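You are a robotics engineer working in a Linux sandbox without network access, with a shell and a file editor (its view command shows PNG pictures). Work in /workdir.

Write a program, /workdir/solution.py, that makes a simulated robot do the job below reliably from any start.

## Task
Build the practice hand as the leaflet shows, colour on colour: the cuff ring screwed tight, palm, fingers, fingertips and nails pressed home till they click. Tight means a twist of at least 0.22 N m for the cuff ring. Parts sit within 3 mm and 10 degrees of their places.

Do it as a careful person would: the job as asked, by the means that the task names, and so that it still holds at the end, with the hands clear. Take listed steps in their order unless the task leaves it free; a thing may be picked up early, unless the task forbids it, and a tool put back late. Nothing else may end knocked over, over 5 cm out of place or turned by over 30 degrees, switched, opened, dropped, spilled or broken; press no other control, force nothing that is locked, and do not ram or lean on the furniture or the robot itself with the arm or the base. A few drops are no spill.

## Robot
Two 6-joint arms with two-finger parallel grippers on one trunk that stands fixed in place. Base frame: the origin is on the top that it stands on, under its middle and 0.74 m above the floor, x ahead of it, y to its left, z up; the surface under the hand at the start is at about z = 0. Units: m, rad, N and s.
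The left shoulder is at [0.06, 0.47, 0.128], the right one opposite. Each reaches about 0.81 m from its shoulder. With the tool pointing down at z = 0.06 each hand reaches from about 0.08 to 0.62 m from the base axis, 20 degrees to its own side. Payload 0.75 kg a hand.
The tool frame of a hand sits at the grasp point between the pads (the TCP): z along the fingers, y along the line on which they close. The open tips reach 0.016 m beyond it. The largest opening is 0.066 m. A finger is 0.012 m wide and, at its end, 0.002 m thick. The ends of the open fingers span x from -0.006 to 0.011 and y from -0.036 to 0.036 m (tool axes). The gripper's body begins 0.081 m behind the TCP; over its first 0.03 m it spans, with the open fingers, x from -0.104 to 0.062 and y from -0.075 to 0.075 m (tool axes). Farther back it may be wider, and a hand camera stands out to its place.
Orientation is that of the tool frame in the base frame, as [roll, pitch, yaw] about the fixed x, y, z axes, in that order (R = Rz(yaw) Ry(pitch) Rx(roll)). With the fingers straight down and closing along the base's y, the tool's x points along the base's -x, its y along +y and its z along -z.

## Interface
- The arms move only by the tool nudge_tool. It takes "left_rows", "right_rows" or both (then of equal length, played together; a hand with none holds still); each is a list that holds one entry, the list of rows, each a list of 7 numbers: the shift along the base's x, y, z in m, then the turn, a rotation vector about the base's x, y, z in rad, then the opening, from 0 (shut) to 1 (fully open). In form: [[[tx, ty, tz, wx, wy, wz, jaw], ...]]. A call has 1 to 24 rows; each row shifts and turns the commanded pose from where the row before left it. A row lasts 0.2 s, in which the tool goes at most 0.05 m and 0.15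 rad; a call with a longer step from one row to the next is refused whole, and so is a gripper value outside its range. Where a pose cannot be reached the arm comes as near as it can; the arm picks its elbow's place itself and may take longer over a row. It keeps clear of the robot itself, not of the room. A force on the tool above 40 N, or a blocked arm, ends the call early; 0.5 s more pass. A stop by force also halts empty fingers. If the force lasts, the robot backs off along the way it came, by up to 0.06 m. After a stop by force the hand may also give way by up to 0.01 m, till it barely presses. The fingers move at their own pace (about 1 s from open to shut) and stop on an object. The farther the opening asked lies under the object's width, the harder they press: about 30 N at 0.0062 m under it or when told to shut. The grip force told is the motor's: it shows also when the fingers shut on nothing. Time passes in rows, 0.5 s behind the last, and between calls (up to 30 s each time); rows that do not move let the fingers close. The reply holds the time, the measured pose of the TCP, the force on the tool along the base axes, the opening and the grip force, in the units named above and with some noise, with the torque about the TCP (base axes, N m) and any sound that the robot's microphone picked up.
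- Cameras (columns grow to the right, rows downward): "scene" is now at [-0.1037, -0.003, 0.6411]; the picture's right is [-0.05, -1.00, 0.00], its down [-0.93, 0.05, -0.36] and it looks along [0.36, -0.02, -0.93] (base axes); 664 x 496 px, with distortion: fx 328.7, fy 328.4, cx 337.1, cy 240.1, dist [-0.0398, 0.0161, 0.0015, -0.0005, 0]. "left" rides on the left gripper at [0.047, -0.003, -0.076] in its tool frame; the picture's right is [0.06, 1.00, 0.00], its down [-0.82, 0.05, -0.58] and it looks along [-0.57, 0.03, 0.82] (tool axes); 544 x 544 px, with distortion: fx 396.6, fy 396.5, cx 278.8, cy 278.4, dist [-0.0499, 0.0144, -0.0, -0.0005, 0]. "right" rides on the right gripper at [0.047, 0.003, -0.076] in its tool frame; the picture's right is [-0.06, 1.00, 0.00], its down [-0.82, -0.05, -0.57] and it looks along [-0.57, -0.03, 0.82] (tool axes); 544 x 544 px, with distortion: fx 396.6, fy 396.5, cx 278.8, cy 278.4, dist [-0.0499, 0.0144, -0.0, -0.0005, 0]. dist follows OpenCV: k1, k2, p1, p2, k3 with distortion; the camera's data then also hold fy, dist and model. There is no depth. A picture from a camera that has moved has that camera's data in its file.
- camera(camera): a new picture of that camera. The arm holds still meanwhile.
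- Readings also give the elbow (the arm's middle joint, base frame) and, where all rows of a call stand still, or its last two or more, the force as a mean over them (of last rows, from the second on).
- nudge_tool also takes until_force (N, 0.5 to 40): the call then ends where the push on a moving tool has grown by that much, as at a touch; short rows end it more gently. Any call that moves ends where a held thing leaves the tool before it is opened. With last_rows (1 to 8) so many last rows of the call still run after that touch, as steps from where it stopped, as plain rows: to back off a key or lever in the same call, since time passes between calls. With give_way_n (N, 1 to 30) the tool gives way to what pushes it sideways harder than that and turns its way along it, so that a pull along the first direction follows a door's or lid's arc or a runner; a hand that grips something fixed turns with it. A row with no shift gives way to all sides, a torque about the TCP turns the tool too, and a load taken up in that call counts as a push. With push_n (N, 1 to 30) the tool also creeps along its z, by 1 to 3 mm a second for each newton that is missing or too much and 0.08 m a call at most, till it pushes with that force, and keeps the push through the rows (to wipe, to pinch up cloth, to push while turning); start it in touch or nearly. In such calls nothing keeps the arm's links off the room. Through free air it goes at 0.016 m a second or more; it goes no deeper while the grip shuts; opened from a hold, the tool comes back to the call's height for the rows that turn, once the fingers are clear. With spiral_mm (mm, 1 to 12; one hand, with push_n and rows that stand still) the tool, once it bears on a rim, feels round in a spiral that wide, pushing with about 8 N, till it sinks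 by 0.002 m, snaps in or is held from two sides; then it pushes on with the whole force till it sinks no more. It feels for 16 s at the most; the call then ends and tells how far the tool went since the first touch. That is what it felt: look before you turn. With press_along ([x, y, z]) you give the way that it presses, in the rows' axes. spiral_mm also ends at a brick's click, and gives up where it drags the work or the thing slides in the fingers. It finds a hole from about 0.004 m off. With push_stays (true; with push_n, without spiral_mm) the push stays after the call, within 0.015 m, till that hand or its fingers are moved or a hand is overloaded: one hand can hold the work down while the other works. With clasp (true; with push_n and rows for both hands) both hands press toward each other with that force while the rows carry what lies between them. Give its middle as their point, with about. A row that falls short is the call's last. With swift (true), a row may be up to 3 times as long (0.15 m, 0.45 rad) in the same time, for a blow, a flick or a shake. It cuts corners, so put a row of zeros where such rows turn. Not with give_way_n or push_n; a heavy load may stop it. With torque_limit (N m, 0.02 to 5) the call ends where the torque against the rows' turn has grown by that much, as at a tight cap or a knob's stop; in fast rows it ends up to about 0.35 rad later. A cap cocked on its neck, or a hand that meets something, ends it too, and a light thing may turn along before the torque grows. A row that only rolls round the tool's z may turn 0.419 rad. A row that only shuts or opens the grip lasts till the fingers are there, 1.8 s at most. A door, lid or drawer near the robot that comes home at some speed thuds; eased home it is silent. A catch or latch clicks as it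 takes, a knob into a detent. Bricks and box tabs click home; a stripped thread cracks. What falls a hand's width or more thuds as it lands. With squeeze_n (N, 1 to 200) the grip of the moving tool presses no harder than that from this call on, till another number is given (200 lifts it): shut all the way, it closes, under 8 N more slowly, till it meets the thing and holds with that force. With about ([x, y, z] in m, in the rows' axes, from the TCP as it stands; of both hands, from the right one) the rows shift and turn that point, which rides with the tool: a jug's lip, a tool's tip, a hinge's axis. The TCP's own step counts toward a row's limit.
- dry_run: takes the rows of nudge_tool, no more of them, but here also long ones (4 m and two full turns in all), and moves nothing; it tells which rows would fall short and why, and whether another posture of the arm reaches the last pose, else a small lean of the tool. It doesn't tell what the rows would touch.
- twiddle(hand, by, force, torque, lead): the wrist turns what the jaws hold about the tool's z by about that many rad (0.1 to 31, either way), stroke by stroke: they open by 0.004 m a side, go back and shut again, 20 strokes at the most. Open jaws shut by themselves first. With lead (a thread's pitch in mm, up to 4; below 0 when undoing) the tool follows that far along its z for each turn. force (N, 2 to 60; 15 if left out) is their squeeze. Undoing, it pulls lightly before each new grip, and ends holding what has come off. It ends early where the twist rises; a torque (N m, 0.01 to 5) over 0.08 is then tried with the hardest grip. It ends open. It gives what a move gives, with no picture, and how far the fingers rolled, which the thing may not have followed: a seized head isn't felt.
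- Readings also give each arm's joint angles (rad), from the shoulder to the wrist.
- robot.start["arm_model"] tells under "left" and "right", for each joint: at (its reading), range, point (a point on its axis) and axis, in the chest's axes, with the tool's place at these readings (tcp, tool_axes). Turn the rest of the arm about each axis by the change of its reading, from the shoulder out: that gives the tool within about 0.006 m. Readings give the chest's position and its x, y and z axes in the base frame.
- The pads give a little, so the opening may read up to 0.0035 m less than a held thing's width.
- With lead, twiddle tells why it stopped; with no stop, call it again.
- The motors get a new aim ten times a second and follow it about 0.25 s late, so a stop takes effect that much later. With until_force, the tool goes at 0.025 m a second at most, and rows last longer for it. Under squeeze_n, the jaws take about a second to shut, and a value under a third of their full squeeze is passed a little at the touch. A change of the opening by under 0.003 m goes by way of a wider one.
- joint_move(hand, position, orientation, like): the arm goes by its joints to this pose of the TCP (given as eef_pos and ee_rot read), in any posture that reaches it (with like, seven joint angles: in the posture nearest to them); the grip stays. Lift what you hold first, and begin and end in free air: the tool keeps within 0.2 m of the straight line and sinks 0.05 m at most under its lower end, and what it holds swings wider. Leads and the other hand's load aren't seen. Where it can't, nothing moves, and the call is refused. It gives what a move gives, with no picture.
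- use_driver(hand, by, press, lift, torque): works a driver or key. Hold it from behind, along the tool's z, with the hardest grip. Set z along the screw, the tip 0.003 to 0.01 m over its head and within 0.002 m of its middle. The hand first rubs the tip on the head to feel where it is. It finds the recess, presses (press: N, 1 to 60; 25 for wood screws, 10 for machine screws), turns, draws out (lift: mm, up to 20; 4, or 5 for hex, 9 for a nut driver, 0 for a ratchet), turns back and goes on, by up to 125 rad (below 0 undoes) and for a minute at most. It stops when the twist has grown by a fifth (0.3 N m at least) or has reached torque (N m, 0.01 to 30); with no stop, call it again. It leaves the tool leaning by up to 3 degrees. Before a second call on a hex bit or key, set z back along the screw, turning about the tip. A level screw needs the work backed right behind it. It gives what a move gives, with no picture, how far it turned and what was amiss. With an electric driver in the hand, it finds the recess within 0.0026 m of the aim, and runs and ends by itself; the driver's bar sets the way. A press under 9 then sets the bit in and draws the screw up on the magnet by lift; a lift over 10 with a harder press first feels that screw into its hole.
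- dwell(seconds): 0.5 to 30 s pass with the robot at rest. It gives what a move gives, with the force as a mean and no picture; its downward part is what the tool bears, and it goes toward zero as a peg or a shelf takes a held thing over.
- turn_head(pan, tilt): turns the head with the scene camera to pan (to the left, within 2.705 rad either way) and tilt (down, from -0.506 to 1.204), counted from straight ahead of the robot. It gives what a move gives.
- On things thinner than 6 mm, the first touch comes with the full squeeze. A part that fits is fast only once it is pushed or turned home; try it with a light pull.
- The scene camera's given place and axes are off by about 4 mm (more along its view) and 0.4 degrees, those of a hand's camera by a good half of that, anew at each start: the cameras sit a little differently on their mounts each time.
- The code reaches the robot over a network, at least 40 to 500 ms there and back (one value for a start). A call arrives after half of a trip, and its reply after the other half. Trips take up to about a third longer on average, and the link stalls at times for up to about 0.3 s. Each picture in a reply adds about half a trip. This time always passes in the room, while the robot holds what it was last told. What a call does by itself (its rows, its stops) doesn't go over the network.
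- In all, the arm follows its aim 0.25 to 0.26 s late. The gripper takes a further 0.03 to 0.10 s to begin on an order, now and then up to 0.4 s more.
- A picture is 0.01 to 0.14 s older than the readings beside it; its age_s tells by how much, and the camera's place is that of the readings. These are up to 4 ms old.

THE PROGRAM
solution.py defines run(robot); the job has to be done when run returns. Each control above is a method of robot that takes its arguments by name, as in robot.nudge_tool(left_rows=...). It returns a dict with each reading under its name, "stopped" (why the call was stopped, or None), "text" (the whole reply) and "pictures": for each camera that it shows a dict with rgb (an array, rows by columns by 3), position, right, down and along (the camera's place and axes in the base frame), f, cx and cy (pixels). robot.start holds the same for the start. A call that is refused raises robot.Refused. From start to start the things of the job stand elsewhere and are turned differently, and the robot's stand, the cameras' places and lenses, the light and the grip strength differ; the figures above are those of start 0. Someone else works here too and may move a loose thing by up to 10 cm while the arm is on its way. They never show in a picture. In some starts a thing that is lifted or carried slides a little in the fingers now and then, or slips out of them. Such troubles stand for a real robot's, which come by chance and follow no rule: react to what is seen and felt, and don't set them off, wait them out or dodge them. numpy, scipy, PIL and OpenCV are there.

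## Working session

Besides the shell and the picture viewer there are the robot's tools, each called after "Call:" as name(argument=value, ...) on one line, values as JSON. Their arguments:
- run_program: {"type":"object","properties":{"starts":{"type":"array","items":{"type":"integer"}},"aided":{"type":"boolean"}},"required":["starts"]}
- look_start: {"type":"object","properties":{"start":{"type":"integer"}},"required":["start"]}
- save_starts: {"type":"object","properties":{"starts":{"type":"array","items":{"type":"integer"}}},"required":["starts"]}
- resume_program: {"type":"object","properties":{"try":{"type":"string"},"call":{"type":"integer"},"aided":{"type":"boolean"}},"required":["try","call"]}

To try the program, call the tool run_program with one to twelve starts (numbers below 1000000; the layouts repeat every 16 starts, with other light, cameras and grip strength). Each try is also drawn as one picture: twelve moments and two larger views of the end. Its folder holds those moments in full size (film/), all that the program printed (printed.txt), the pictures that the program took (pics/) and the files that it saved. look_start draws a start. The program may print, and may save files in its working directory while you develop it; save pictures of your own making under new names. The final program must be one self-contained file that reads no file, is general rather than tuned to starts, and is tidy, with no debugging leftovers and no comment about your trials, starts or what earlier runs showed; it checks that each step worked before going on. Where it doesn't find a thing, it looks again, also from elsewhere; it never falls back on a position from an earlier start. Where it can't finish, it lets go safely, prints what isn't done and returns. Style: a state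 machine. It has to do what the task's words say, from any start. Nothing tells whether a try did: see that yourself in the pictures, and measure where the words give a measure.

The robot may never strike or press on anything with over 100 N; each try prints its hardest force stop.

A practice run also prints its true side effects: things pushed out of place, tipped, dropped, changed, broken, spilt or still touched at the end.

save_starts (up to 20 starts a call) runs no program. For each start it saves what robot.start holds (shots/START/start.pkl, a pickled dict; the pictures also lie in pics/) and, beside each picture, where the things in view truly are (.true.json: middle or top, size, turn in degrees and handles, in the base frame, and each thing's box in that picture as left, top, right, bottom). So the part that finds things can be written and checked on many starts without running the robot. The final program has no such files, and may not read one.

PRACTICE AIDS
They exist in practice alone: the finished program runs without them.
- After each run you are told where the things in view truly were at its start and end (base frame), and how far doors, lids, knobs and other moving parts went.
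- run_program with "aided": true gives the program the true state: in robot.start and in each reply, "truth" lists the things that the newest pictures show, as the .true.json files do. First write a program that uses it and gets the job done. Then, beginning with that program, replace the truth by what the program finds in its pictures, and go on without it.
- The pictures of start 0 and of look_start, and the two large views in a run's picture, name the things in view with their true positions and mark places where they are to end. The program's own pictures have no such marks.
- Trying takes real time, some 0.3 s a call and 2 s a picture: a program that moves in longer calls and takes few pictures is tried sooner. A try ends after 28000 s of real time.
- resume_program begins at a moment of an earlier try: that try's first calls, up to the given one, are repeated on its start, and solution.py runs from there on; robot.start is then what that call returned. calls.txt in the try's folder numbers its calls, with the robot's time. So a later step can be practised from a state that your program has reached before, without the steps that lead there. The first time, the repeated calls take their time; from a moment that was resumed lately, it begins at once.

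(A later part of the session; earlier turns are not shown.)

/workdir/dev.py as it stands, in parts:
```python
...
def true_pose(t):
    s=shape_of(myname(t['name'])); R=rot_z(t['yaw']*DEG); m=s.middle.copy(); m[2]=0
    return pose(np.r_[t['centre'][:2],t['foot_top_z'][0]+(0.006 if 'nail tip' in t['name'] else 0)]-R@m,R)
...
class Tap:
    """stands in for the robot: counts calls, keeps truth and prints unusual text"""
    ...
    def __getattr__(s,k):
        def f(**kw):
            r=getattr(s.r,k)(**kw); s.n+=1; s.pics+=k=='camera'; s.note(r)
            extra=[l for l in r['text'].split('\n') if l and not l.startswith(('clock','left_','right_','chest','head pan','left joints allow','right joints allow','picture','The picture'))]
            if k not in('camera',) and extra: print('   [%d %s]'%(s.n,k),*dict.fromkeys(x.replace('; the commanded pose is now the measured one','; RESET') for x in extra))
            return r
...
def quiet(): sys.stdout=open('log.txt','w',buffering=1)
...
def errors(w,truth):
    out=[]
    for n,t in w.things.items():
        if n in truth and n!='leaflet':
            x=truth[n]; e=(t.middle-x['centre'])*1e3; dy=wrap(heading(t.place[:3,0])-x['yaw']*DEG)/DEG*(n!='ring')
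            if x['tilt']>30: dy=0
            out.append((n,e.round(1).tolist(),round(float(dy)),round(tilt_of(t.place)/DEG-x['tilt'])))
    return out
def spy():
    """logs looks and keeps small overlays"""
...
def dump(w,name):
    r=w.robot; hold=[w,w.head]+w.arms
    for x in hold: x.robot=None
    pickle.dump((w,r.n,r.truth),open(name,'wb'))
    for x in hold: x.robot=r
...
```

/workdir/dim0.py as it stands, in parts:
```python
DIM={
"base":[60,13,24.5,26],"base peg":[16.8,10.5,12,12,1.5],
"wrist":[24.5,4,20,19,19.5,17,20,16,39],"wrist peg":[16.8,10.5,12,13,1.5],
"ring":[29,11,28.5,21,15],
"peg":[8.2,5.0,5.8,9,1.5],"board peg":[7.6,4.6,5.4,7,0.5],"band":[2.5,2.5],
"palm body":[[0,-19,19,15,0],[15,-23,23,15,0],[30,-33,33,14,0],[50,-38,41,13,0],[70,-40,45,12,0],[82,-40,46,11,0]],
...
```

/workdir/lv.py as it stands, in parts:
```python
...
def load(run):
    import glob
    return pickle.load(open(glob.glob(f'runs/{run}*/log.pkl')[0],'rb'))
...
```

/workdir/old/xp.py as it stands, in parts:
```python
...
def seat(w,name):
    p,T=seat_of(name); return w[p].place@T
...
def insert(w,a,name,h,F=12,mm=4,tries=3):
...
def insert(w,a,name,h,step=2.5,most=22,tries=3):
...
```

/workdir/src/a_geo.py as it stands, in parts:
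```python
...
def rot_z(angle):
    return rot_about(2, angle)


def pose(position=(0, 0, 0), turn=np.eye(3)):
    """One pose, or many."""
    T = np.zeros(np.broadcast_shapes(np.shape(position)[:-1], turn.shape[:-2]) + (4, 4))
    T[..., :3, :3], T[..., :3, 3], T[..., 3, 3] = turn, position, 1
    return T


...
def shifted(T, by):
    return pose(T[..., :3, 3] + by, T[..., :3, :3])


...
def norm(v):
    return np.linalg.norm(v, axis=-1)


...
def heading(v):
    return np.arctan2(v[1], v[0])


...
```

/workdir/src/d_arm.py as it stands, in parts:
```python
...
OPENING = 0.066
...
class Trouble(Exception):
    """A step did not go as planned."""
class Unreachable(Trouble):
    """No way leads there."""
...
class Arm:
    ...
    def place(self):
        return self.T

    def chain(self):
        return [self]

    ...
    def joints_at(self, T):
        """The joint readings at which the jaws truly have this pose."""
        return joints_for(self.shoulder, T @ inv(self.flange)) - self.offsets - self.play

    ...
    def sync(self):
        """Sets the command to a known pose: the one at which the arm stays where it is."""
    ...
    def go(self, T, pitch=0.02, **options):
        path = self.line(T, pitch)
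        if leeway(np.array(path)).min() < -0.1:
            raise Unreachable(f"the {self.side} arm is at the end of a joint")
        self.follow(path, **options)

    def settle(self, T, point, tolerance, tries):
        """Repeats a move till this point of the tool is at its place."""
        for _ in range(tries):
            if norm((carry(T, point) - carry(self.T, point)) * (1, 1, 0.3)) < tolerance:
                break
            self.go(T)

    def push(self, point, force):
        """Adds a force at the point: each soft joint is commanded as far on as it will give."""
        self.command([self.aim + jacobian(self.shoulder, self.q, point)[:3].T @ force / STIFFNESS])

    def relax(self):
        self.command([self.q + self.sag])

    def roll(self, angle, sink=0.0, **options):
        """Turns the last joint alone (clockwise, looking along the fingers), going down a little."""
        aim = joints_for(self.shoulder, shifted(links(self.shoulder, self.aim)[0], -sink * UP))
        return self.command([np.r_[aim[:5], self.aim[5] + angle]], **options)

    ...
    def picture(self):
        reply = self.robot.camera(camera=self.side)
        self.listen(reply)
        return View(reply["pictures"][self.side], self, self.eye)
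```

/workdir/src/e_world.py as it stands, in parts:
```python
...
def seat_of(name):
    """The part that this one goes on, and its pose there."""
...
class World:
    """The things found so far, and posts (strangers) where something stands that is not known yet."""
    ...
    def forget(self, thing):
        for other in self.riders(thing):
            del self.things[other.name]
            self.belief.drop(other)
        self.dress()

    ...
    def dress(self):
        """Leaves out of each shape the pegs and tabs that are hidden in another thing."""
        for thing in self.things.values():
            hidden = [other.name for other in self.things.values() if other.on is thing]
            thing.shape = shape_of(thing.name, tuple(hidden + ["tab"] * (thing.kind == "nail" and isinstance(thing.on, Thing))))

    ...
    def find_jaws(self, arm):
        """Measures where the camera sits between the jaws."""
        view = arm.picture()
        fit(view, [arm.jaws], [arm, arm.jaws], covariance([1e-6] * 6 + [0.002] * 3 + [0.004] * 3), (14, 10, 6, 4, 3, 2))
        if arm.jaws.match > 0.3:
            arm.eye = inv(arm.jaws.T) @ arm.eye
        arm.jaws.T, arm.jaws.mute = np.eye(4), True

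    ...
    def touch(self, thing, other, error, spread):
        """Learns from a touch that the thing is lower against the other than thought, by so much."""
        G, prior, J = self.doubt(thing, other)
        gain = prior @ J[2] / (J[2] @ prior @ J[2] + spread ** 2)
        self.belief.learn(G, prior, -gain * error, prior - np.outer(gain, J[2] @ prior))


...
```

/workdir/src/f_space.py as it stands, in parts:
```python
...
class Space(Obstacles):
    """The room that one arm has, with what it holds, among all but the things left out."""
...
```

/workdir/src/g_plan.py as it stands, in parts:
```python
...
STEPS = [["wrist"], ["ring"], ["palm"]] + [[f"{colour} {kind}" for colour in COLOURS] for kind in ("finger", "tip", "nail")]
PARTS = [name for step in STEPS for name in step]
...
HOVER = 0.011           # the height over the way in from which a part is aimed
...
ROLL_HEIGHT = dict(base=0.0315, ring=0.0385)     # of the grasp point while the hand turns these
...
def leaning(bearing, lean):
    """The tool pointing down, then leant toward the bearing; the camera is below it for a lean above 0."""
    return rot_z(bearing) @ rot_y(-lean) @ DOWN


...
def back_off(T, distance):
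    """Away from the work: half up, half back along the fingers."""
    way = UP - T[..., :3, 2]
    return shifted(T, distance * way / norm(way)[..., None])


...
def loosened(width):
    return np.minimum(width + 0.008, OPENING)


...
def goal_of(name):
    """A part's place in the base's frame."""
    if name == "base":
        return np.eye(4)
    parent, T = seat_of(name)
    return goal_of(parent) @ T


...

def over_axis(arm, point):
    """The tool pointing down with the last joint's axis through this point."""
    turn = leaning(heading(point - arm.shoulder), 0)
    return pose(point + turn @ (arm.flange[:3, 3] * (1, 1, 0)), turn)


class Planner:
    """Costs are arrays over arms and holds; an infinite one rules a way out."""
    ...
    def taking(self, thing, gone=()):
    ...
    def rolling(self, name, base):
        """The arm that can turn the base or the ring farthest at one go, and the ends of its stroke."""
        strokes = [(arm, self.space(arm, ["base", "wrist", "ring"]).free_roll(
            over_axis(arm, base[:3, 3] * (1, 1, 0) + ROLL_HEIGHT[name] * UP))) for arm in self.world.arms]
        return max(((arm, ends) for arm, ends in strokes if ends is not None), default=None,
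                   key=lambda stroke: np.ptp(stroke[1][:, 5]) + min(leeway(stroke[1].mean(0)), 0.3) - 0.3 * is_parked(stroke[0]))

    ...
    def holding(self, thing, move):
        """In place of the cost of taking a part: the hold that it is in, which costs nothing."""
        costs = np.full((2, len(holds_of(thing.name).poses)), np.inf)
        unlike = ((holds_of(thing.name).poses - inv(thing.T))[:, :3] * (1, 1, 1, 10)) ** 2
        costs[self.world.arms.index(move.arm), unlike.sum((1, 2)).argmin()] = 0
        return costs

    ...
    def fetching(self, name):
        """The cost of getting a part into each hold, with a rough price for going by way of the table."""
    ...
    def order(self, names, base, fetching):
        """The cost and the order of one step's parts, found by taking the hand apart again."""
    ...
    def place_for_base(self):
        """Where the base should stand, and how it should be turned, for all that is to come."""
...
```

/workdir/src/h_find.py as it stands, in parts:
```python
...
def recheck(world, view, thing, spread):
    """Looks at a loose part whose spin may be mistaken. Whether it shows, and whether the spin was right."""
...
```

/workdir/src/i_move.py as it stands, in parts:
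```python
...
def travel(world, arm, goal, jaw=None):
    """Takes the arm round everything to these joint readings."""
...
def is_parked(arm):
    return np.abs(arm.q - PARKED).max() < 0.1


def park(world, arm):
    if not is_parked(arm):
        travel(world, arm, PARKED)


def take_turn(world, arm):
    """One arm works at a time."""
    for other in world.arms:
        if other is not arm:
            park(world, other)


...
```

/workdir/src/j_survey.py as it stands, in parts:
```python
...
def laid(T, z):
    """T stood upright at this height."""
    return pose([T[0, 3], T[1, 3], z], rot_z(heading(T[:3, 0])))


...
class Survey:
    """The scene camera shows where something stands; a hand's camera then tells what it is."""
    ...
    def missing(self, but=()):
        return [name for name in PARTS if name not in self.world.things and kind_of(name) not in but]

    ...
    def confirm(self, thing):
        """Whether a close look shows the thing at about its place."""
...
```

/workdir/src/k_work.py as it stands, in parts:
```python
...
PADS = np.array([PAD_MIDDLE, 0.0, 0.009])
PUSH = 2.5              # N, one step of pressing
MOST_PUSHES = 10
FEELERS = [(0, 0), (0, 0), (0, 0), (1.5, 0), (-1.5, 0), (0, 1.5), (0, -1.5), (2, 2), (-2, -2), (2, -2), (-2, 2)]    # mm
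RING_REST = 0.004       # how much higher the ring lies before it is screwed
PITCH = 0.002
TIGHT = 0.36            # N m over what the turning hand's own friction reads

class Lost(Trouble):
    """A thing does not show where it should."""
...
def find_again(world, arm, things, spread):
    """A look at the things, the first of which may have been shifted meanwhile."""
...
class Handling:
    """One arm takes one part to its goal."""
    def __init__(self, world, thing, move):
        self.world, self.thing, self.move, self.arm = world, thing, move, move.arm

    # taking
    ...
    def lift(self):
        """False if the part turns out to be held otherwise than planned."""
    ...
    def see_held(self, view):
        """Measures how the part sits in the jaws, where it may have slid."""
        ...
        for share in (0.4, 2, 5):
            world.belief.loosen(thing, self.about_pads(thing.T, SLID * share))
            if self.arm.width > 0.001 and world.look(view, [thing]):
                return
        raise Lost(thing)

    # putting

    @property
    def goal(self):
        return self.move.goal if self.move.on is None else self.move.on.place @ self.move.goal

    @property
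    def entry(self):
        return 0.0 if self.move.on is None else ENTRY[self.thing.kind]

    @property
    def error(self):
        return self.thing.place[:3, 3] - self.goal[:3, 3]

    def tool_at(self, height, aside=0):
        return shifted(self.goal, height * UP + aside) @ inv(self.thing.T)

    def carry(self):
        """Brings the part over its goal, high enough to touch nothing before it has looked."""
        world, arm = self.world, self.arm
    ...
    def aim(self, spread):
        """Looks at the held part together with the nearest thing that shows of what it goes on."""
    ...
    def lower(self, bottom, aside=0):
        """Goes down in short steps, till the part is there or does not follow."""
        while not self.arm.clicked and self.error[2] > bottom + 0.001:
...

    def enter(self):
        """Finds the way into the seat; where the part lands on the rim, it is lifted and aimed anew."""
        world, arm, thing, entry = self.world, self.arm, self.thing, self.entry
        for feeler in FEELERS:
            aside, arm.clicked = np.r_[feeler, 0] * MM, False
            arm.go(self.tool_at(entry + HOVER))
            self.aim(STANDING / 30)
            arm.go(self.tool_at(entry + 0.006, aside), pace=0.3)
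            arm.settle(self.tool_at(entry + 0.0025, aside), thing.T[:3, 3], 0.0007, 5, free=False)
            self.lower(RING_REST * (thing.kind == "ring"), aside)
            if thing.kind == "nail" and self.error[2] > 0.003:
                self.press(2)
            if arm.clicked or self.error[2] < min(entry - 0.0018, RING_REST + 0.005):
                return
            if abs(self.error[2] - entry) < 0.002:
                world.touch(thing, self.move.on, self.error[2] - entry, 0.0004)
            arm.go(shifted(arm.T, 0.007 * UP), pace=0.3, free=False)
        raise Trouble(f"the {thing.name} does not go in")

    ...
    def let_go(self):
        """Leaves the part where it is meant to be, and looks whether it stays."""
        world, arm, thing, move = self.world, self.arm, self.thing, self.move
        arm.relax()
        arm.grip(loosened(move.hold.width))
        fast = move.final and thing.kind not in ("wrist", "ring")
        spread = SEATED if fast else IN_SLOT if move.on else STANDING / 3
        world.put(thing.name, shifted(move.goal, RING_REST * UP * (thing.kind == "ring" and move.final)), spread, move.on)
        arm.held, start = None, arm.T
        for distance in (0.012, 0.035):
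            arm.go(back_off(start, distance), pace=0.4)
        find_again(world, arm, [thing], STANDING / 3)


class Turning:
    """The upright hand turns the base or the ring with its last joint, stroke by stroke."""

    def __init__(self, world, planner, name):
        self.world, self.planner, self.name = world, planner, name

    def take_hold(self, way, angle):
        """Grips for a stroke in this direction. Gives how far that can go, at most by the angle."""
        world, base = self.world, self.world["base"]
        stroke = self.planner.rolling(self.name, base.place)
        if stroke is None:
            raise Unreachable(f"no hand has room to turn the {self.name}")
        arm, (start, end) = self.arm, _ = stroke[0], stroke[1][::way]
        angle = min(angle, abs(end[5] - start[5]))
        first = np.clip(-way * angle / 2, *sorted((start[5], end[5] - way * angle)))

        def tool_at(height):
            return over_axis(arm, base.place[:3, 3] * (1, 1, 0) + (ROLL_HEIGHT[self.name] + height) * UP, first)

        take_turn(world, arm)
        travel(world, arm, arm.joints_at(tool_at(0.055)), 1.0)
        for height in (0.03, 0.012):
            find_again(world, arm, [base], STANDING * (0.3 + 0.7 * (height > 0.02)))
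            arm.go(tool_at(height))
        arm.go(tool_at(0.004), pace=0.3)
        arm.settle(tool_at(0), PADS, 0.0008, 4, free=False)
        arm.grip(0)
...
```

```bash
cd /workdir; python3 - <<'E'
def sub(f,a,b):
    s=open(f).read(); assert s.count(a)==1,(f,a,s.count(a)); open(f,'w').write(s.replace(a,b))
sub('src/g_plan.py','''def over_axis(arm, point):
    """The tool pointing down with the last joint's axis through this point."""
    turn = leaning(heading(point - arm.shoulder), 0)''','''def over_axis(arm, point, roll=0.0):
    """The tool pointing down with the last joint's axis through this point."""
    turn = leaning(heading(point - arm.shoulder) - roll, 0)''')
sub('src/d_arm.py','''    def settle(self, T, point, tolerance, tries):''','''    def settle(self, T, point, tolerance, tries, **options):''')
sub('src/d_arm.py','''                break
            self.go(T)''','''                break
            self.go(T, **options)''')
f='src/k_work.py'
s=open(f).read()
a=s.index('    def enter(self):')
s=s[:a]+'''    def insert(self):
        """Finds the way into the seat; where the part lands on the rim, it is lifted and aimed anew."""
        world, arm, thing, entry = self.world, self.arm, self.thing, self.entry
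        for feeler in FEELERS:
            aside, arm.clicked = np.r_[feeler, 0] * MM, False
            arm.go(self.tool_at(entry + HOVER))
            self.aim(STANDING / 30)
            arm.go(self.tool_at(entry + 0.006, aside), pace=0.3)
            arm.settle(self.tool_at(entry + 0.0025, aside), thing.T[:3, 3], 0.0007, 5, free=False)
            self.lower(self.bottom, aside)
            if thing.kind == "nail" and self.error[2] > 0.003:
                self.press(2)
            if arm.clicked or self.error[2] < min(entry - 0.0018, self.bottom + 0.008):
                if self.press_home():
                    return
            elif abs(self.error[2] - entry) < 0.002:
                world.touch(thing, self.move.on, self.error[2] - entry, 0.0004)
            self.draw_out()
        raise Trouble(f"the {thing.name} does not go in")

    def press(self, pushes):
        arm, start = self.arm, self.error
        for _ in range(pushes):
            if arm.clicked or norm((self.error - start)[:2]) > 0.004:
                break
            arm.push(self.thing.place[:3, 3], -PUSH * UP)

    def press_home(self):
        """Whether the part is all the way in. If no click is heard where one is due, a light pull tells."""
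        arm = self.arm
        self.press(MOST_PUSHES if self.clicks else 1)
        if arm.clicked or not self.clicks:
            return arm.clicked or self.error[2] < self.bottom + 0.003
        arm.relax()
        self.aim(STANDING / 10)
        for _ in range(2):
            arm.push(self.thing.place[:3, 3], PUSH * UP)
        return self.error[2] < 0.0012

    def draw_out(self):
        """Lifts the part straight up, till it is clear of its seat."""
        for _ in range(int(self.entry / 0.005) + 3):
            if self.error[2] > self.entry + 0.004:
                return
            self.arm.go(shifted(self.arm.T, 0.008 * UP), pace=0.3, free=False)
        raise Trouble(f"the {self.thing.name} is stuck")

    def set_down(self):
        self.arm.clicked = False
        self.see_held(self.arm.picture())
        self.arm.go(self.tool_at(0.008), pace=0.4)
        self.lower(-0.004)

    def let_go(self):
        """Leaves the part where it is meant to be, and looks whether it stays."""
        world, arm, thing, move = self.world, self.arm, self.thing, self.move
        arm.relax()
        if move.on is None:
            world.put(thing.name, laid(thing.place, 0), STANDING / 3)
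        else:
            spread = SEATED if self.clicks else UNSCREWED if self.bottom else IN_SLOT
            world.put(thing.name, shifted(move.goal, self.bottom * UP), spread, move.on)
        arm.held, start = None, arm.T
        arm.grip(loosened(move.hold.width))
        for distance in (0.012, 0.035):
            arm.go(back_off(start, distance), pace=0.4)
        find_again(world, arm, [thing], STANDING / 3)


class Turning:
    """The upright hand turns the base or the ring with its last joint, stroke by stroke."""

    def __init__(self, world, planner):
        self.world, self.planner, self.arm, self.twists = world, planner, None, [0.1]

    def take_hold(self, name, angle):
        """Grips for a turn by the angle (clockwise). Gives how much of it there is room for."""
        world, base = self.world, self.world["base"]
        stroke = self.planner.rolling(name, base.place)
        if stroke is None:
            raise Unreachable(f"no hand has room to turn the {name}")
        arm, (least, most) = stroke[0], stroke[1][:, 5]
        self.arm, angle = arm, np.clip(angle, least - most, most - least)
        first = np.clip(0, least + abs(angle) / 2, most - abs(angle) / 2) - angle / 2

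        def tool_at(height):
            return over_axis(arm, base.place[:3, 3] * (1, 1, 0) + (ROLL_HEIGHT[name] + height) * UP, first)

        take_turn(world, arm)
        travel(world, arm, arm.joints_at(tool_at(0.055)), 1.0)
        for height, spread in ((0.03, STANDING), (0.012, STANDING / 5)):
            find_again(world, arm, [base], spread)
            arm.go(tool_at(height))
        arm.go(tool_at(0.004), pace=0.3)
        arm.settle(tool_at(0), PADS, 0.0008, 4, free=False)
        arm.grip(0)
        if abs(arm.width - 2 * MM * (DIM["base"][2] if name == "base" else DIM["ring"][0])) > 0.004:
            raise Lost(world[name])
        return angle

    def release(self):
        arm = self.arm
        arm.relax()
        arm.grip(OPENING)
        arm.go(shifted(arm.T, 0.015 * UP), pace=0.4)
        arm.go(shifted(arm.T, 0.04 * UP))

    def move_base(self, goal):
        """One stroke toward the goal; the jaws slip a little on the round boss."""
        world, base = self.world, self.world["base"]
        angle = self.take_hold("base", -gap(goal, base.place)[5] / FOLLOWS)
        arm, grip = self.arm, inv(self.arm.T) @ base.place
        arm.roll(angle, pace=0.5)
        for _ in range(10):
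            step = (goal - arm.T @ grip)[:3, 3] * (1, 1, 0)
            if norm(step) < 0.008:
                break
            arm.push(arm.T[:3, 3], 1.5 * step / norm(step))
        world.put("base", pose((arm.T @ grip)[:3, 3] * (1, 1, 0), rot_z(-FOLLOWS * angle) @ base.place[:3, :3]),
                  STANDING * (0.5, 0.5, 1, 1, 1, 3))
        self.release()
        if not recheck(world, arm.picture(), base, STANDING)[0]:
            raise Lost(base)

    def screw(self, angle):
        """One stroke on the ring. Gives how far it has turned, and whether it is tight."""
        angle = self.take_hold("ring", angle)
        arm, start, tight = self.arm, self.arm.q[5], False
        if angle < 0:
            arm.roll(angle, PITCH * angle / (2 * np.pi), pace=0.5)
        arm.push(arm.T[:3, 3], -PUSH * UP)
        for _ in range(15):
            more = min(start + angle - arm.q[5], 0.8)
            if tight or more < 0.1:
                break
            if arm.roll(more, PITCH * more / (2 * np.pi), pace=0.5, torque_limit=0.15):
                self.twists.append(arm.torque[2])
            else:
                tight = self.tighten(start + angle)
        turned = arm.q[5] - start
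        self.release()
        return turned, tight

    def tighten(self, end):
        """Creeps on. True once the twist is high enough, or stays up while the jaws slip."""
        arm, twists = self.arm, []
        arm.relax()
        arm.push(arm.T[:3, 3], -2 * PUSH * UP)
        while len(twists) < 14 and arm.q[5] < end:
            arm.roll(2.5 * DEG)
            twists.append(arm.torque[2] - np.median(self.twists))
            if len(twists) > 2 and min(twists[-2:]) > TIGHT:
                return True
            if len(twists) > 4 and max(twists[-3:]) < 0.1:
                return False
        return len(twists) > 8 and np.median(twists[-6:]) > 0.7 * TIGHT
'''
s=s.replace('''    @property
    def error(self):''','''    @property
    def bottom(self):
        return RING_REST * (self.thing.kind == "ring" and self.move.final)

    @property
    def clicks(self):
        return self.move.final and self.thing.kind not in ("wrist", "ring")

    @property
    def error(self):''')
s=s.replace('PITCH = 0.002\n','UNSCREWED = np.array([0.0007, 0.0007, 0.001, 1.2 * DEG, 1.2 * DEG, 1 * DEG])\nPITCH = 0.002\nFOLLOWS = 0.9           # the share of the hand\'s turn that the base follows\n')
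open(f,'w').write(s)
E
cat > src/l_job.py <<'E'
# ---------------------------------------------------------------- the state machine

State = Enum("State", "READY SURVEY CHOOSE TURN_BASE SCREW APPROACH GRASP CARRY PUT LET_GO RECOVER INSPECT FINISH END")
PATIENCE = 8            # setbacks that one step may have
HOPELESS = 90           # the cost from which a move leads nowhere


class Job:
    """Each state is a method that gives the next state. Trouble in any of them leads to RECOVER."""

    def __init__(self, robot):
        self.world = World(robot)
        self.surveyor, self.planner = Survey(self.world), Planner(self.world)
        self.turning, self.handling = Turning(self.world, self.planner), None
        self.task, self.setbacks, self.doubted = "finding the parts", Counter(), []
        self.base_goal, self.strokes, self.screwed, self.tight = None, 0, 0.0, False

    def run(self):
        state = State.READY
        while state is not State.END:
            try:
                state = getattr(self, state.name.lower())()
            except (Trouble, self.world.robot.Refused) as trouble:
                state = self.set_back(trouble, state)

    def set_back(self, trouble, state):
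        print(f"{self.task}: {trouble}")
        self.setbacks[self.task] += 1
        if isinstance(trouble, Lost):
            self.doubted.append(trouble.thing)
        if self.handling:
            self.planner.failures.append((self.handling.thing.name, self.handling.move))
        if self.setbacks[self.task] > PATIENCE + 3:
            return State.END if state is State.FINISH else State.FINISH
        return State.RECOVER

    def is_seated(self, name):
        things = self.world.things
        return name in things and things[name].on is not None and things[name].on is things.get(seat_of(name)[0])

    def ready(self):
        for arm in self.world.arms:
            self.world.find_jaws(arm)
            arm.sync()
        self.world.strangers = [(pose([0.3, 0, 0.06]), (0.25, 0.36, 0.06), 0)]
        return State.SURVEY

    def survey(self):
        self.surveyor.run(self.doubted)
        self.doubted = []
        return State.CHOOSE

    def choose(self):
        world, planner, self.handling = self.world, self.planner, None
        if not self.is_seated("ring"):
            self.screwed, self.tight = 0.0, False
        elif not self.tight:
            return State.SCREW
        names = next(filter(None, ([name for name in step if not self.is_seated(name)] for step in STEPS)), None)
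        if names is None:
            return State.INSPECT
        if names == ["wrist"] and self.base_is_amiss():
            return State.TURN_BASE
        found = [name for name in names if name in world.things]
        if not found:
            self.task = f"finding the {names[0]}"
            self.setbacks[self.task] += 3
            return State.SURVEY if self.setbacks[self.task] < PATIENCE else State.FINISH
        options = []
        for name in planner.order(names, world["base"].place, {name: planner.fetching(name) for name in names})[1]:
            if name in found and all(move.cost > 12 for _, move in options):
                options.append((name, planner.move(world[name], planner.taking(world[name]))))
        name, move = min(options, key=lambda option: option[1].cost)
        self.task = f"the {name}"
        if move.cost > HOPELESS:
            self.doubted.append(world[name])
            raise Unreachable("no hand can bring it to its place")
        self.handling = Handling(world, world[name], move)
        return State.APPROACH

    def base_is_amiss(self):
        """Whether the base should first be turned so that the hands reach all its places well."""
        world = self.world
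        if self.base_goal is None or norm((self.base_goal - world["base"].place)[:3, 3]) > 0.05:
            self.base_goal = self.planner.place_for_base()
        step = gap(self.base_goal, world["base"].place)
        return self.strokes < 6 and (abs(step[5]) > 8 * DEG or norm(step[:3]) > 0.015)

    def turn_base(self):
        self.task, self.strokes = "the base", self.strokes + 1
        self.turning.move_base(self.base_goal)
        return State.CHOOSE

    def screw(self):
        world, self.task = self.world, "the ring"
        turned, tight = self.turning.screw(2 * np.pi)
        self.screwed += turned
        if tight and self.screwed < 1.2 * np.pi:
            self.screwed += self.turning.screw(-self.screwed - 0.5)[0]
            raise Trouble("it went on askew")
        if not tight and self.screwed > 10 * np.pi:
            self.screwed = 0.0
            raise Lost(world["ring"])
        rest = 0 if tight else max(RING_REST - PITCH * self.screwed / (2 * np.pi), 0)
        world.put("ring", shifted(seat_of("ring")[1], rest * UP), UNSCREWED, world["base"])
        if tight:
            self.tight = True
            world.put("wrist", seat_of("wrist")[1], SEATED * (2, 2, 1, 1, 1, 4), world["base"])
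            find_again(world, self.turning.arm, [world["ring"], world["wrist"]], STANDING)
        return State.CHOOSE

    def approach(self):
        if self.handling.approach():
            return State.GRASP
        self.setbacks[self.task] += 0.5
        return State.CHOOSE if self.setbacks[self.task] < PATIENCE else State.FINISH

    def grasp(self):
        self.handling.grasp()
        if not self.handling.lift():
            self.plan_anew(direct=True)
        return State.CARRY

    def plan_anew(self, direct):
        handling = self.handling
        move = self.planner.move(handling.thing, self.planner.holding(handling.thing, handling.move), direct)
        if np.isinf(move.cost):
            raise Unreachable("there is no place for it")
        handling.move = move

    def carry(self):
        self.handling.carry()
        return State.PUT

    def put(self):
        if self.handling.move.on is None:
            self.handling.set_down()
        else:
            self.handling.insert()
        return State.LET_GO

    def let_go(self):
        self.handling.let_go()
        if self.handling.move.final:
            print(f"{self.task} is in place")
        else:
            self.setbacks[self.task] += 1
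        return State.CHOOSE if self.setbacks[self.task] < PATIENCE else State.FINISH

    def recover(self):
        """Puts down what is still held, frees the hands and takes stock."""
        world, handling = self.world, self.handling
        if handling and handling.arm.held:
            if handling.still_holds() and not handling.aborted:
                handling.abort()
                self.plan_anew(direct=False)
                return State.CARRY
            handling.abandon()
        self.handling = None
        for arm in world.arms:
            withdraw(world, arm)
        return State.SURVEY if self.setbacks[self.task] < PATIENCE else State.FINISH

    def inspect(self):
        """A nail at its place shows that all under it still holds, too."""
        self.task = "the last look"
        for name in STEPS[-1]:
            if not self.surveyor.confirm(self.world[name]):
                self.doubted += self.world[name].chain()
        if self.doubted:
            raise Trouble("something has come off")
        return State.FINISH

    def finish(self):
        undone = [name for name in PARTS if not self.is_seated(name)] + ["screwing the ring tight"] * (not self.tight)
        print("Not done: " + ", ".join(undone) if undone else "The hand is built.")
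        self.task = "clearing the hands"
        self.setbacks[self.task] += 2 * PATIENCE
        if self.handling and self.handling.arm.held:
            self.handling.abandon()
        for arm in self.world.arms:
            withdraw(self.world, arm)
            park(self.world, arm)
        return State.END


def run(robot):
    Job(robot).run()
E
python3 - <<'E'
def sub(f,a,b):
    s=open(f).read(); assert s.count(a)==1,(f,a,s.count(a)); open(f,'w').write(s.replace(a,b))
f='/workdir/src/k_work.py'
sub(f,'''        find_again(world, arm, [thing], STANDING / 3)

''','''        find_again(world, arm, [thing], STANDING / 3)

    # when it goes wrong

    def still_holds(self):
        self.arm.grip(0)
        return self.arm.width > max(self.move.hold.width - 0.008, 0.001)

    def abort(self):
        """Gets the part clear of its goal, to be set down elsewhere."""
        self.aborted = True
        if norm(self.error[:2]) < 0.01:
            self.draw_out()

    def abandon(self):
        """Lowers the part onto whatever is under it and lets go; where it then is has to be found out."""
        world, arm = self.world, self.arm
        try:
            for _ in range(30 * self.still_holds()):
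                height = arm.T[2, 3]
                arm.go(shifted(arm.T, -0.009 * UP), pace=0.3, free=False)
                if height - arm.T[2, 3] < 0.003:
                    break
        except Trouble:
            arm.relax()
        arm.held = None
        world.forget(self.thing)

''')
sub(f,'''        self.world, self.thing, self.move, self.arm = world, thing, move, move.arm
''','''        self.world, self.thing, self.move, self.arm, self.aborted = world, thing, move, move.arm, False
''')
sub('/workdir/src/i_move.py','''def take_turn(world, arm):''','''def withdraw(world, arm):
    """Opens the jaws a little and takes them back from whatever they are at."""
    if is_parked(arm):
        return
    arm.relax()
    arm.grip(loosened(arm.width))
    ways = [back_off(arm.T, 0.04), shifted(arm.T, 0.04 * UP), shifted(arm.T, -0.04 * arm.T[:3, 2])]
    strain = Space(world, arm).strain([np.array(ways)], [arm.width])
    if strain.min() < np.inf:
        arm.go(ways[strain.argmin()], pace=0.4)


def take_turn(world, arm):''')
E
cat >> dev.py <<'E'
def trace():
    """logs the states and the details of inserting"""
    g=globals()
    for st in State:
        n=st.name.lower()
        if hasattr(Job,n):
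            def wrap_(fn,n):
                def f(job):
                    h=job.handling; t0=time.time()
                    print('#%d %s %s %s'%(job.world.robot.n,n.upper(),job.task,desc(h.move) if h and n in('approach','carry') else ''))
                    if n in('choose',): checkpoint(job)
                    return fn(job)
                return f
            setattr(Job,n,wrap_(getattr(Job,n),n))
    def after(cls,n,text):
        fn=getattr(cls,n)
        def f(s,*a,**k):
            r=fn(s,*a,**k); t=text(s,r,*a)
            if t: print('   ',n,t)
            return r
        setattr(cls,n,f)
    def off(h): return '%d off %s F %s w%.1f'%(h.world.robot.n,np.round(gap(inv(h.goal)@h.thing.place,np.eye(4))*U,1).tolist(),h.arm.force.round().tolist(),h.arm.width*1e3)
    for n in ('lower','press','draw_out'): after(Handling,n,lambda h,r,*a:off(h))
    after(Handling,'lift',lambda h,r:'%s in hand %s w%.1f'%(r,np.round(gap(h.thing.T,inv(h.move.hold.pose))*U,1).tolist(),h.arm.width*1e3))
    after(Arm,'settle',lambda a,r,T,p,*_:'%d %s'%(a.robot.n,np.round((carry(a.T,p)-carry(T,p))*1e3,1).tolist()))
    after(Arm,'roll',lambda a,r,x,*_:'%d %s by %.0f q6 %.0f Tz %.2f F %s z %.1f'%(a.robot.n,r,x/DEG,a.q[5]/DEG,a.torque[2],a.force.round().tolist(),a.T[2,3]*1e3))
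    after(Turning,'screw',lambda s,r,*a:'%.0f %s %s'%(r[0]/DEG,r[1],truth_of(s.world,'ring','base')))
    after(Turning,'move_base',lambda s,r,goal:'left %s %s'%(gap(goal,s.world['base'].place)*U,truth_of(s.world,'base')))
    after(Handling,'let_go',lambda h,r:true_off(h.world,h.thing.name))
    after(Survey,'run',lambda s,r,*a:'missing %s bad %s'%(s.missing(),[e for e in errors(s.world,s.world.robot.truth) if norm(e[1])>7 or abs(e[2])>8 or abs(e[3])>8]))
def truth_of(w,*names): return [(n,t['centre'],t['yaw'],t['tilt'],t['foot_top_z']) for n in names for t in [w.robot.truth.get(n)] if t]
def true_off(w,n):
    T=w.robot.truth
    if n not in T or 'base' not in T: return 'no truth'
    return 'TRUE %s %s tilt %s'%(n,np.round(gap(inv(true_pose(T['base'])@goal_of(n))@true_pose(T[n]),np.eye(4))*U)[[0,1,2,5]].tolist(),T[n]['tilt'])
def desc(m):
    R=m.hold.pose[:3,:3]; return '%s %.1f L%d b%d%s'%(m.arm.side[0],m.cost,round(np.arccos(np.clip(-R[2,2],-1,1))/DEG)*(1 if R[2,0]<1e-6 else -1),round(heading(-R[:,1])/DEG+90)%360,'' if m.final else ' ->(%.2f,%.2f)'%tuple(m.goal[:2,3]))
def checkpoint(job):
    w=job.world; r=w.robot; hold=[w,w.head]+w.arms
    for x in hold: x.robot=None
    try: pickle.dump((job,r.n,r.truth),open('cp_%04d.pkl'%r.n,'wb'))
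    finally:
        for x in hold: x.robot=r
def restore(robot,run,n):
    job,n,truth=pickle.load(open(glob.glob(f'/workdir/runs/{run}*/cp_{n:04d}.pkl')[0],'rb')); w=job.world; r=Tap(robot); r.n=n; r.truth=truth
    for x in [w,w.head]+w.arms: x.robot=r
    w.dress(); return job
class Stop(Exception): pass
def drive(robot,resume=None,until=None,calls=4000):
    """runs the job with logging; until: a part after which to stop"""
    import traceback
    quiet(); spy(); trace(); t0=time.time(); msg=''
    job=restore(robot,*resume) if resume else Job(Tap(robot)); r=job.world.robot; r.limit=r.n+calls
    if resume: job.ready=lambda: State.CHOOSE
    choose=job.choose
    def guarded():
        if until and all(job.is_seated(n) for n in until): raise Stop()
        return choose()
    Job.choose0=Job.choose
    Job.choose=lambda s:(_ for _ in ()).throw(Stop()) if until and all(s.is_seated(n) for n in until) else Job.choose0(s)
    if resume: del job.ready; Job.ready=lambda s: State.CHOOSE
    try: job.run()
    except Stop: msg='stopped'
    except Exception as e: traceback.print_exc(file=sys.stdout); msg=repr(e)
    sys.stdout=sys.__stdout__
    print(msg,'seated',sum(job.is_seated(n) for n in PARTS),'tight',job.tight,dict(job.setbacks),r.n,'calls',round(time.time()-t0),'s')
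E
python3 - <<'E'
s=open('/workdir/dev.py').read()
s=s.replace("r=getattr(s.r,k)(**kw); s.n+=1;","\n            if s.n>s.__dict__.get('limit',1e9): raise Stop()\n            r=getattr(s.r,k)(**kw); s.n+=1;").replace("            \n            if s.n>","            if s.n>")
s=s.replace("""    if resume: job.ready=lambda: State.CHOOSE
    choose=job.choose
    def guarded():
        if until and all(job.is_seated(n) for n in until): raise Stop()
        return choose()
""","").replace("if resume: del job.ready; Job.ready","if resume: Job.ready")
open('/workdir/dev.py','w').write(s)
E
cat > solution.py <<'E'
import sys; sys.path.insert(0,'/workdir')
import dev
def run(robot): dev.drive(robot,until=['palm'],calls=500)
E
python3 -c "import dev; print('ok')"; python3 -m pyflakes --version
```

```text
ok
python3.13: No module named pyflakes
```

Call:
run_program(starts=[0,13], aided=true)

```text
start 0: the program ran to its end; ended at 533 s after 308 calls; force stops 0; side effects: none; picture: runs/029_start0/film.png
truly, at the start (base frame, m): practice hand base middle [0.161, -0.006, 0.019], turned 76.0 degrees; wrist piece middle [0.105, 0.125, 0.025], turned 120.0 degrees; cuff ring middle [0.31, -0.044, 0.008], turned 93.0 degrees; palm piece middle [0.065, -0.289, 0.055], turned -166.0 degrees; red-banded finger middle [0.054, 0.218, 0.019], turned 170.0 degrees; red-banded fingertip middle [0.148, 0.193, 0.018], turned -58.0 degrees; red nail tip middle [0.229, -0.234, 0.03], turned -88.0 degrees; yellow-banded finger middle [0.263, 0.134, 0.035], turned 67.0 degrees; yellow-banded fingertip middle [0.199, 0.234, 0.03], turned -155.0 degrees; yellow nail tip middle [0.232, -0.33, 0.03], turned -88.0 degrees; green-banded finger middle [0.35, 0.019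, 0.027], turned 103.0 degrees; green-banded fingertip middle [0.348, 0.207, 0.022], turned 138.0 degrees; green nail tip middle [0.228, -0.186, 0.03], turned -88.0 degrees; blue-banded finger middle [0.374, 0.389, 0.026], turned 104.0 degrees; blue-banded fingertip middle [0.351, 0.058, 0.021], turned 96.0 degrees; blue nail tip middle [0.226, -0.138, 0.03], turned -88.0 degrees
truly, at the end (base frame, m): practice hand base middle [0.159, -0.006, 0.019], turned 10.0 degrees; wrist piece middle [0.159, -0.006, 0.05], turned 10.0 degrees; cuff ring middle [0.159, -0.006, 0.026], turned 7.0 degrees; palm piece middle [0.143, -0.008, 0.117], turned 11.0 degrees; red-banded finger middle [0.054, 0.218, 0.019], turned 170.0 degrees; red-banded fingertip middle [0.107, 0.27, 0.018], turned -57.0 degrees; red nail tip middle [0.229, -0.234, 0.03], turned -88.0 degrees; yellow-banded finger middle [0.263, 0.134, 0.035], turned 67.0 degrees; yellow-banded fingertip middle [0.199, 0.234, 0.03], turned -155.0 degrees; yellow nail tip middle [0.232, -0.33, 0.03], turned -88.0 degrees; green-banded finger middle [0.35, 0.019, 0.027], turned 103.0 degrees; green-banded fingertip middle [0.348, 0.207, 0.022], turned 138.0 degrees; green nail tip middle [0.228, -0.186, 0.03], turned -88.0 degrees; blue-banded finger middle [0.374, 0.389, 0.026], turned 104.0 degrees; blue-banded fingertip middle [0.351, 0.058, 0.021], turned 96.0 degrees; blue nail tip middle [0.226, -0.138, 0.03], turned -88.0 degrees
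stopped seated 3 tight True {'the palm': 1} 308 calls 777 s

start 13: the program ran to its end; ended at 775 s after 402 calls; force stops 0; side effects: none; picture: runs/029_start13/film.png
truly, at the start (base frame, m): practice hand base middle [0.224, 0.016, 0.019], turned 167.0 degrees; wrist piece middle [0.269, 0.457, 0.025], turned -34.0 degrees; cuff ring middle [-0.007, -0.17, 0.008], turned 152.0 degrees; palm piece middle [0.25, -0.321, 0.065], turned -169.0 degrees; red-banded finger middle [0.145, 0.13, 0.019], turned 134.0 degrees; red-banded fingertip middle [0.18, 0.247, 0.028], turned -180.0 degrees; red nail tip middle [0.173, -0.242, 0.03], turned -95.0 degrees; yellow-banded finger middle [0.186, 0.368, 0.035], turned 95.0 degrees; yellow-banded fingertip middle [0.001, 0.327, 0.02], turned 51.0 degrees; yellow nail tip middle [0.164, -0.338, 0.03], turned -95.0 degrees; green-banded finger middle [0.212, 0.303, 0.037], turned -73.0 degrees; green-banded fingertip middle [-0.006, 0.259, 0.022], turned -28.0 degrees; green nail tip middle [0.178, -0.195, 0.03], turned -95.0 degrees; blue-banded finger middle [0.065, 0.088, 0.026], turned -31.0 degrees; blue-banded fingertip middle [0.069, 0.037, 0.021], turned 76.0 degrees; blue nail tip middle [0.182, -0.147, 0.03], turned -95.0 degrees
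truly, at the end (base frame, m): practice hand base middle [0.219, 0.004, 0.019], turned 14.0 degrees; wrist piece middle [0.219, 0.004, 0.05], turned 14.0 degrees; cuff ring middle [0.219, 0.004, 0.026], turned 105.0 degrees; palm piece middle [0.203, 0.001, 0.117], turned 14.0 degrees; red-banded finger middle [0.145, 0.13, 0.019], turned 134.0 degrees; red-banded fingertip middle [0.18, 0.247, 0.028], turned -180.0 degrees; red nail tip middle [0.173, -0.242, 0.03], turned -95.0 degrees; yellow-banded finger middle [0.186, 0.368, 0.035], turned 95.0 degrees; yellow-banded fingertip middle [0.001, 0.327, 0.02], turned 51.0 degrees; yellow nail tip middle [0.164, -0.338, 0.03], turned -95.0 degrees; green-banded finger middle [0.212, 0.303, 0.037], turned -73.0 degrees; green-banded fingertip middle [-0.006, 0.259, 0.022], turned -28.0 degrees; green nail tip middle [0.178, -0.195, 0.03], turned -95.0 degrees; blue-banded finger middle [0.065, 0.088, 0.026], turned -31.0 degrees; blue-banded fingertip middle [0.069, 0.037, 0.021], turned 76.0 degrees; blue nail tip middle [0.182, -0.147, 0.03], turned -95.0 degrees
stopped seated 3 tight True {'the base': 2, 'the wrist': 1, 'the ring': 1} 402 calls 1110 s
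```

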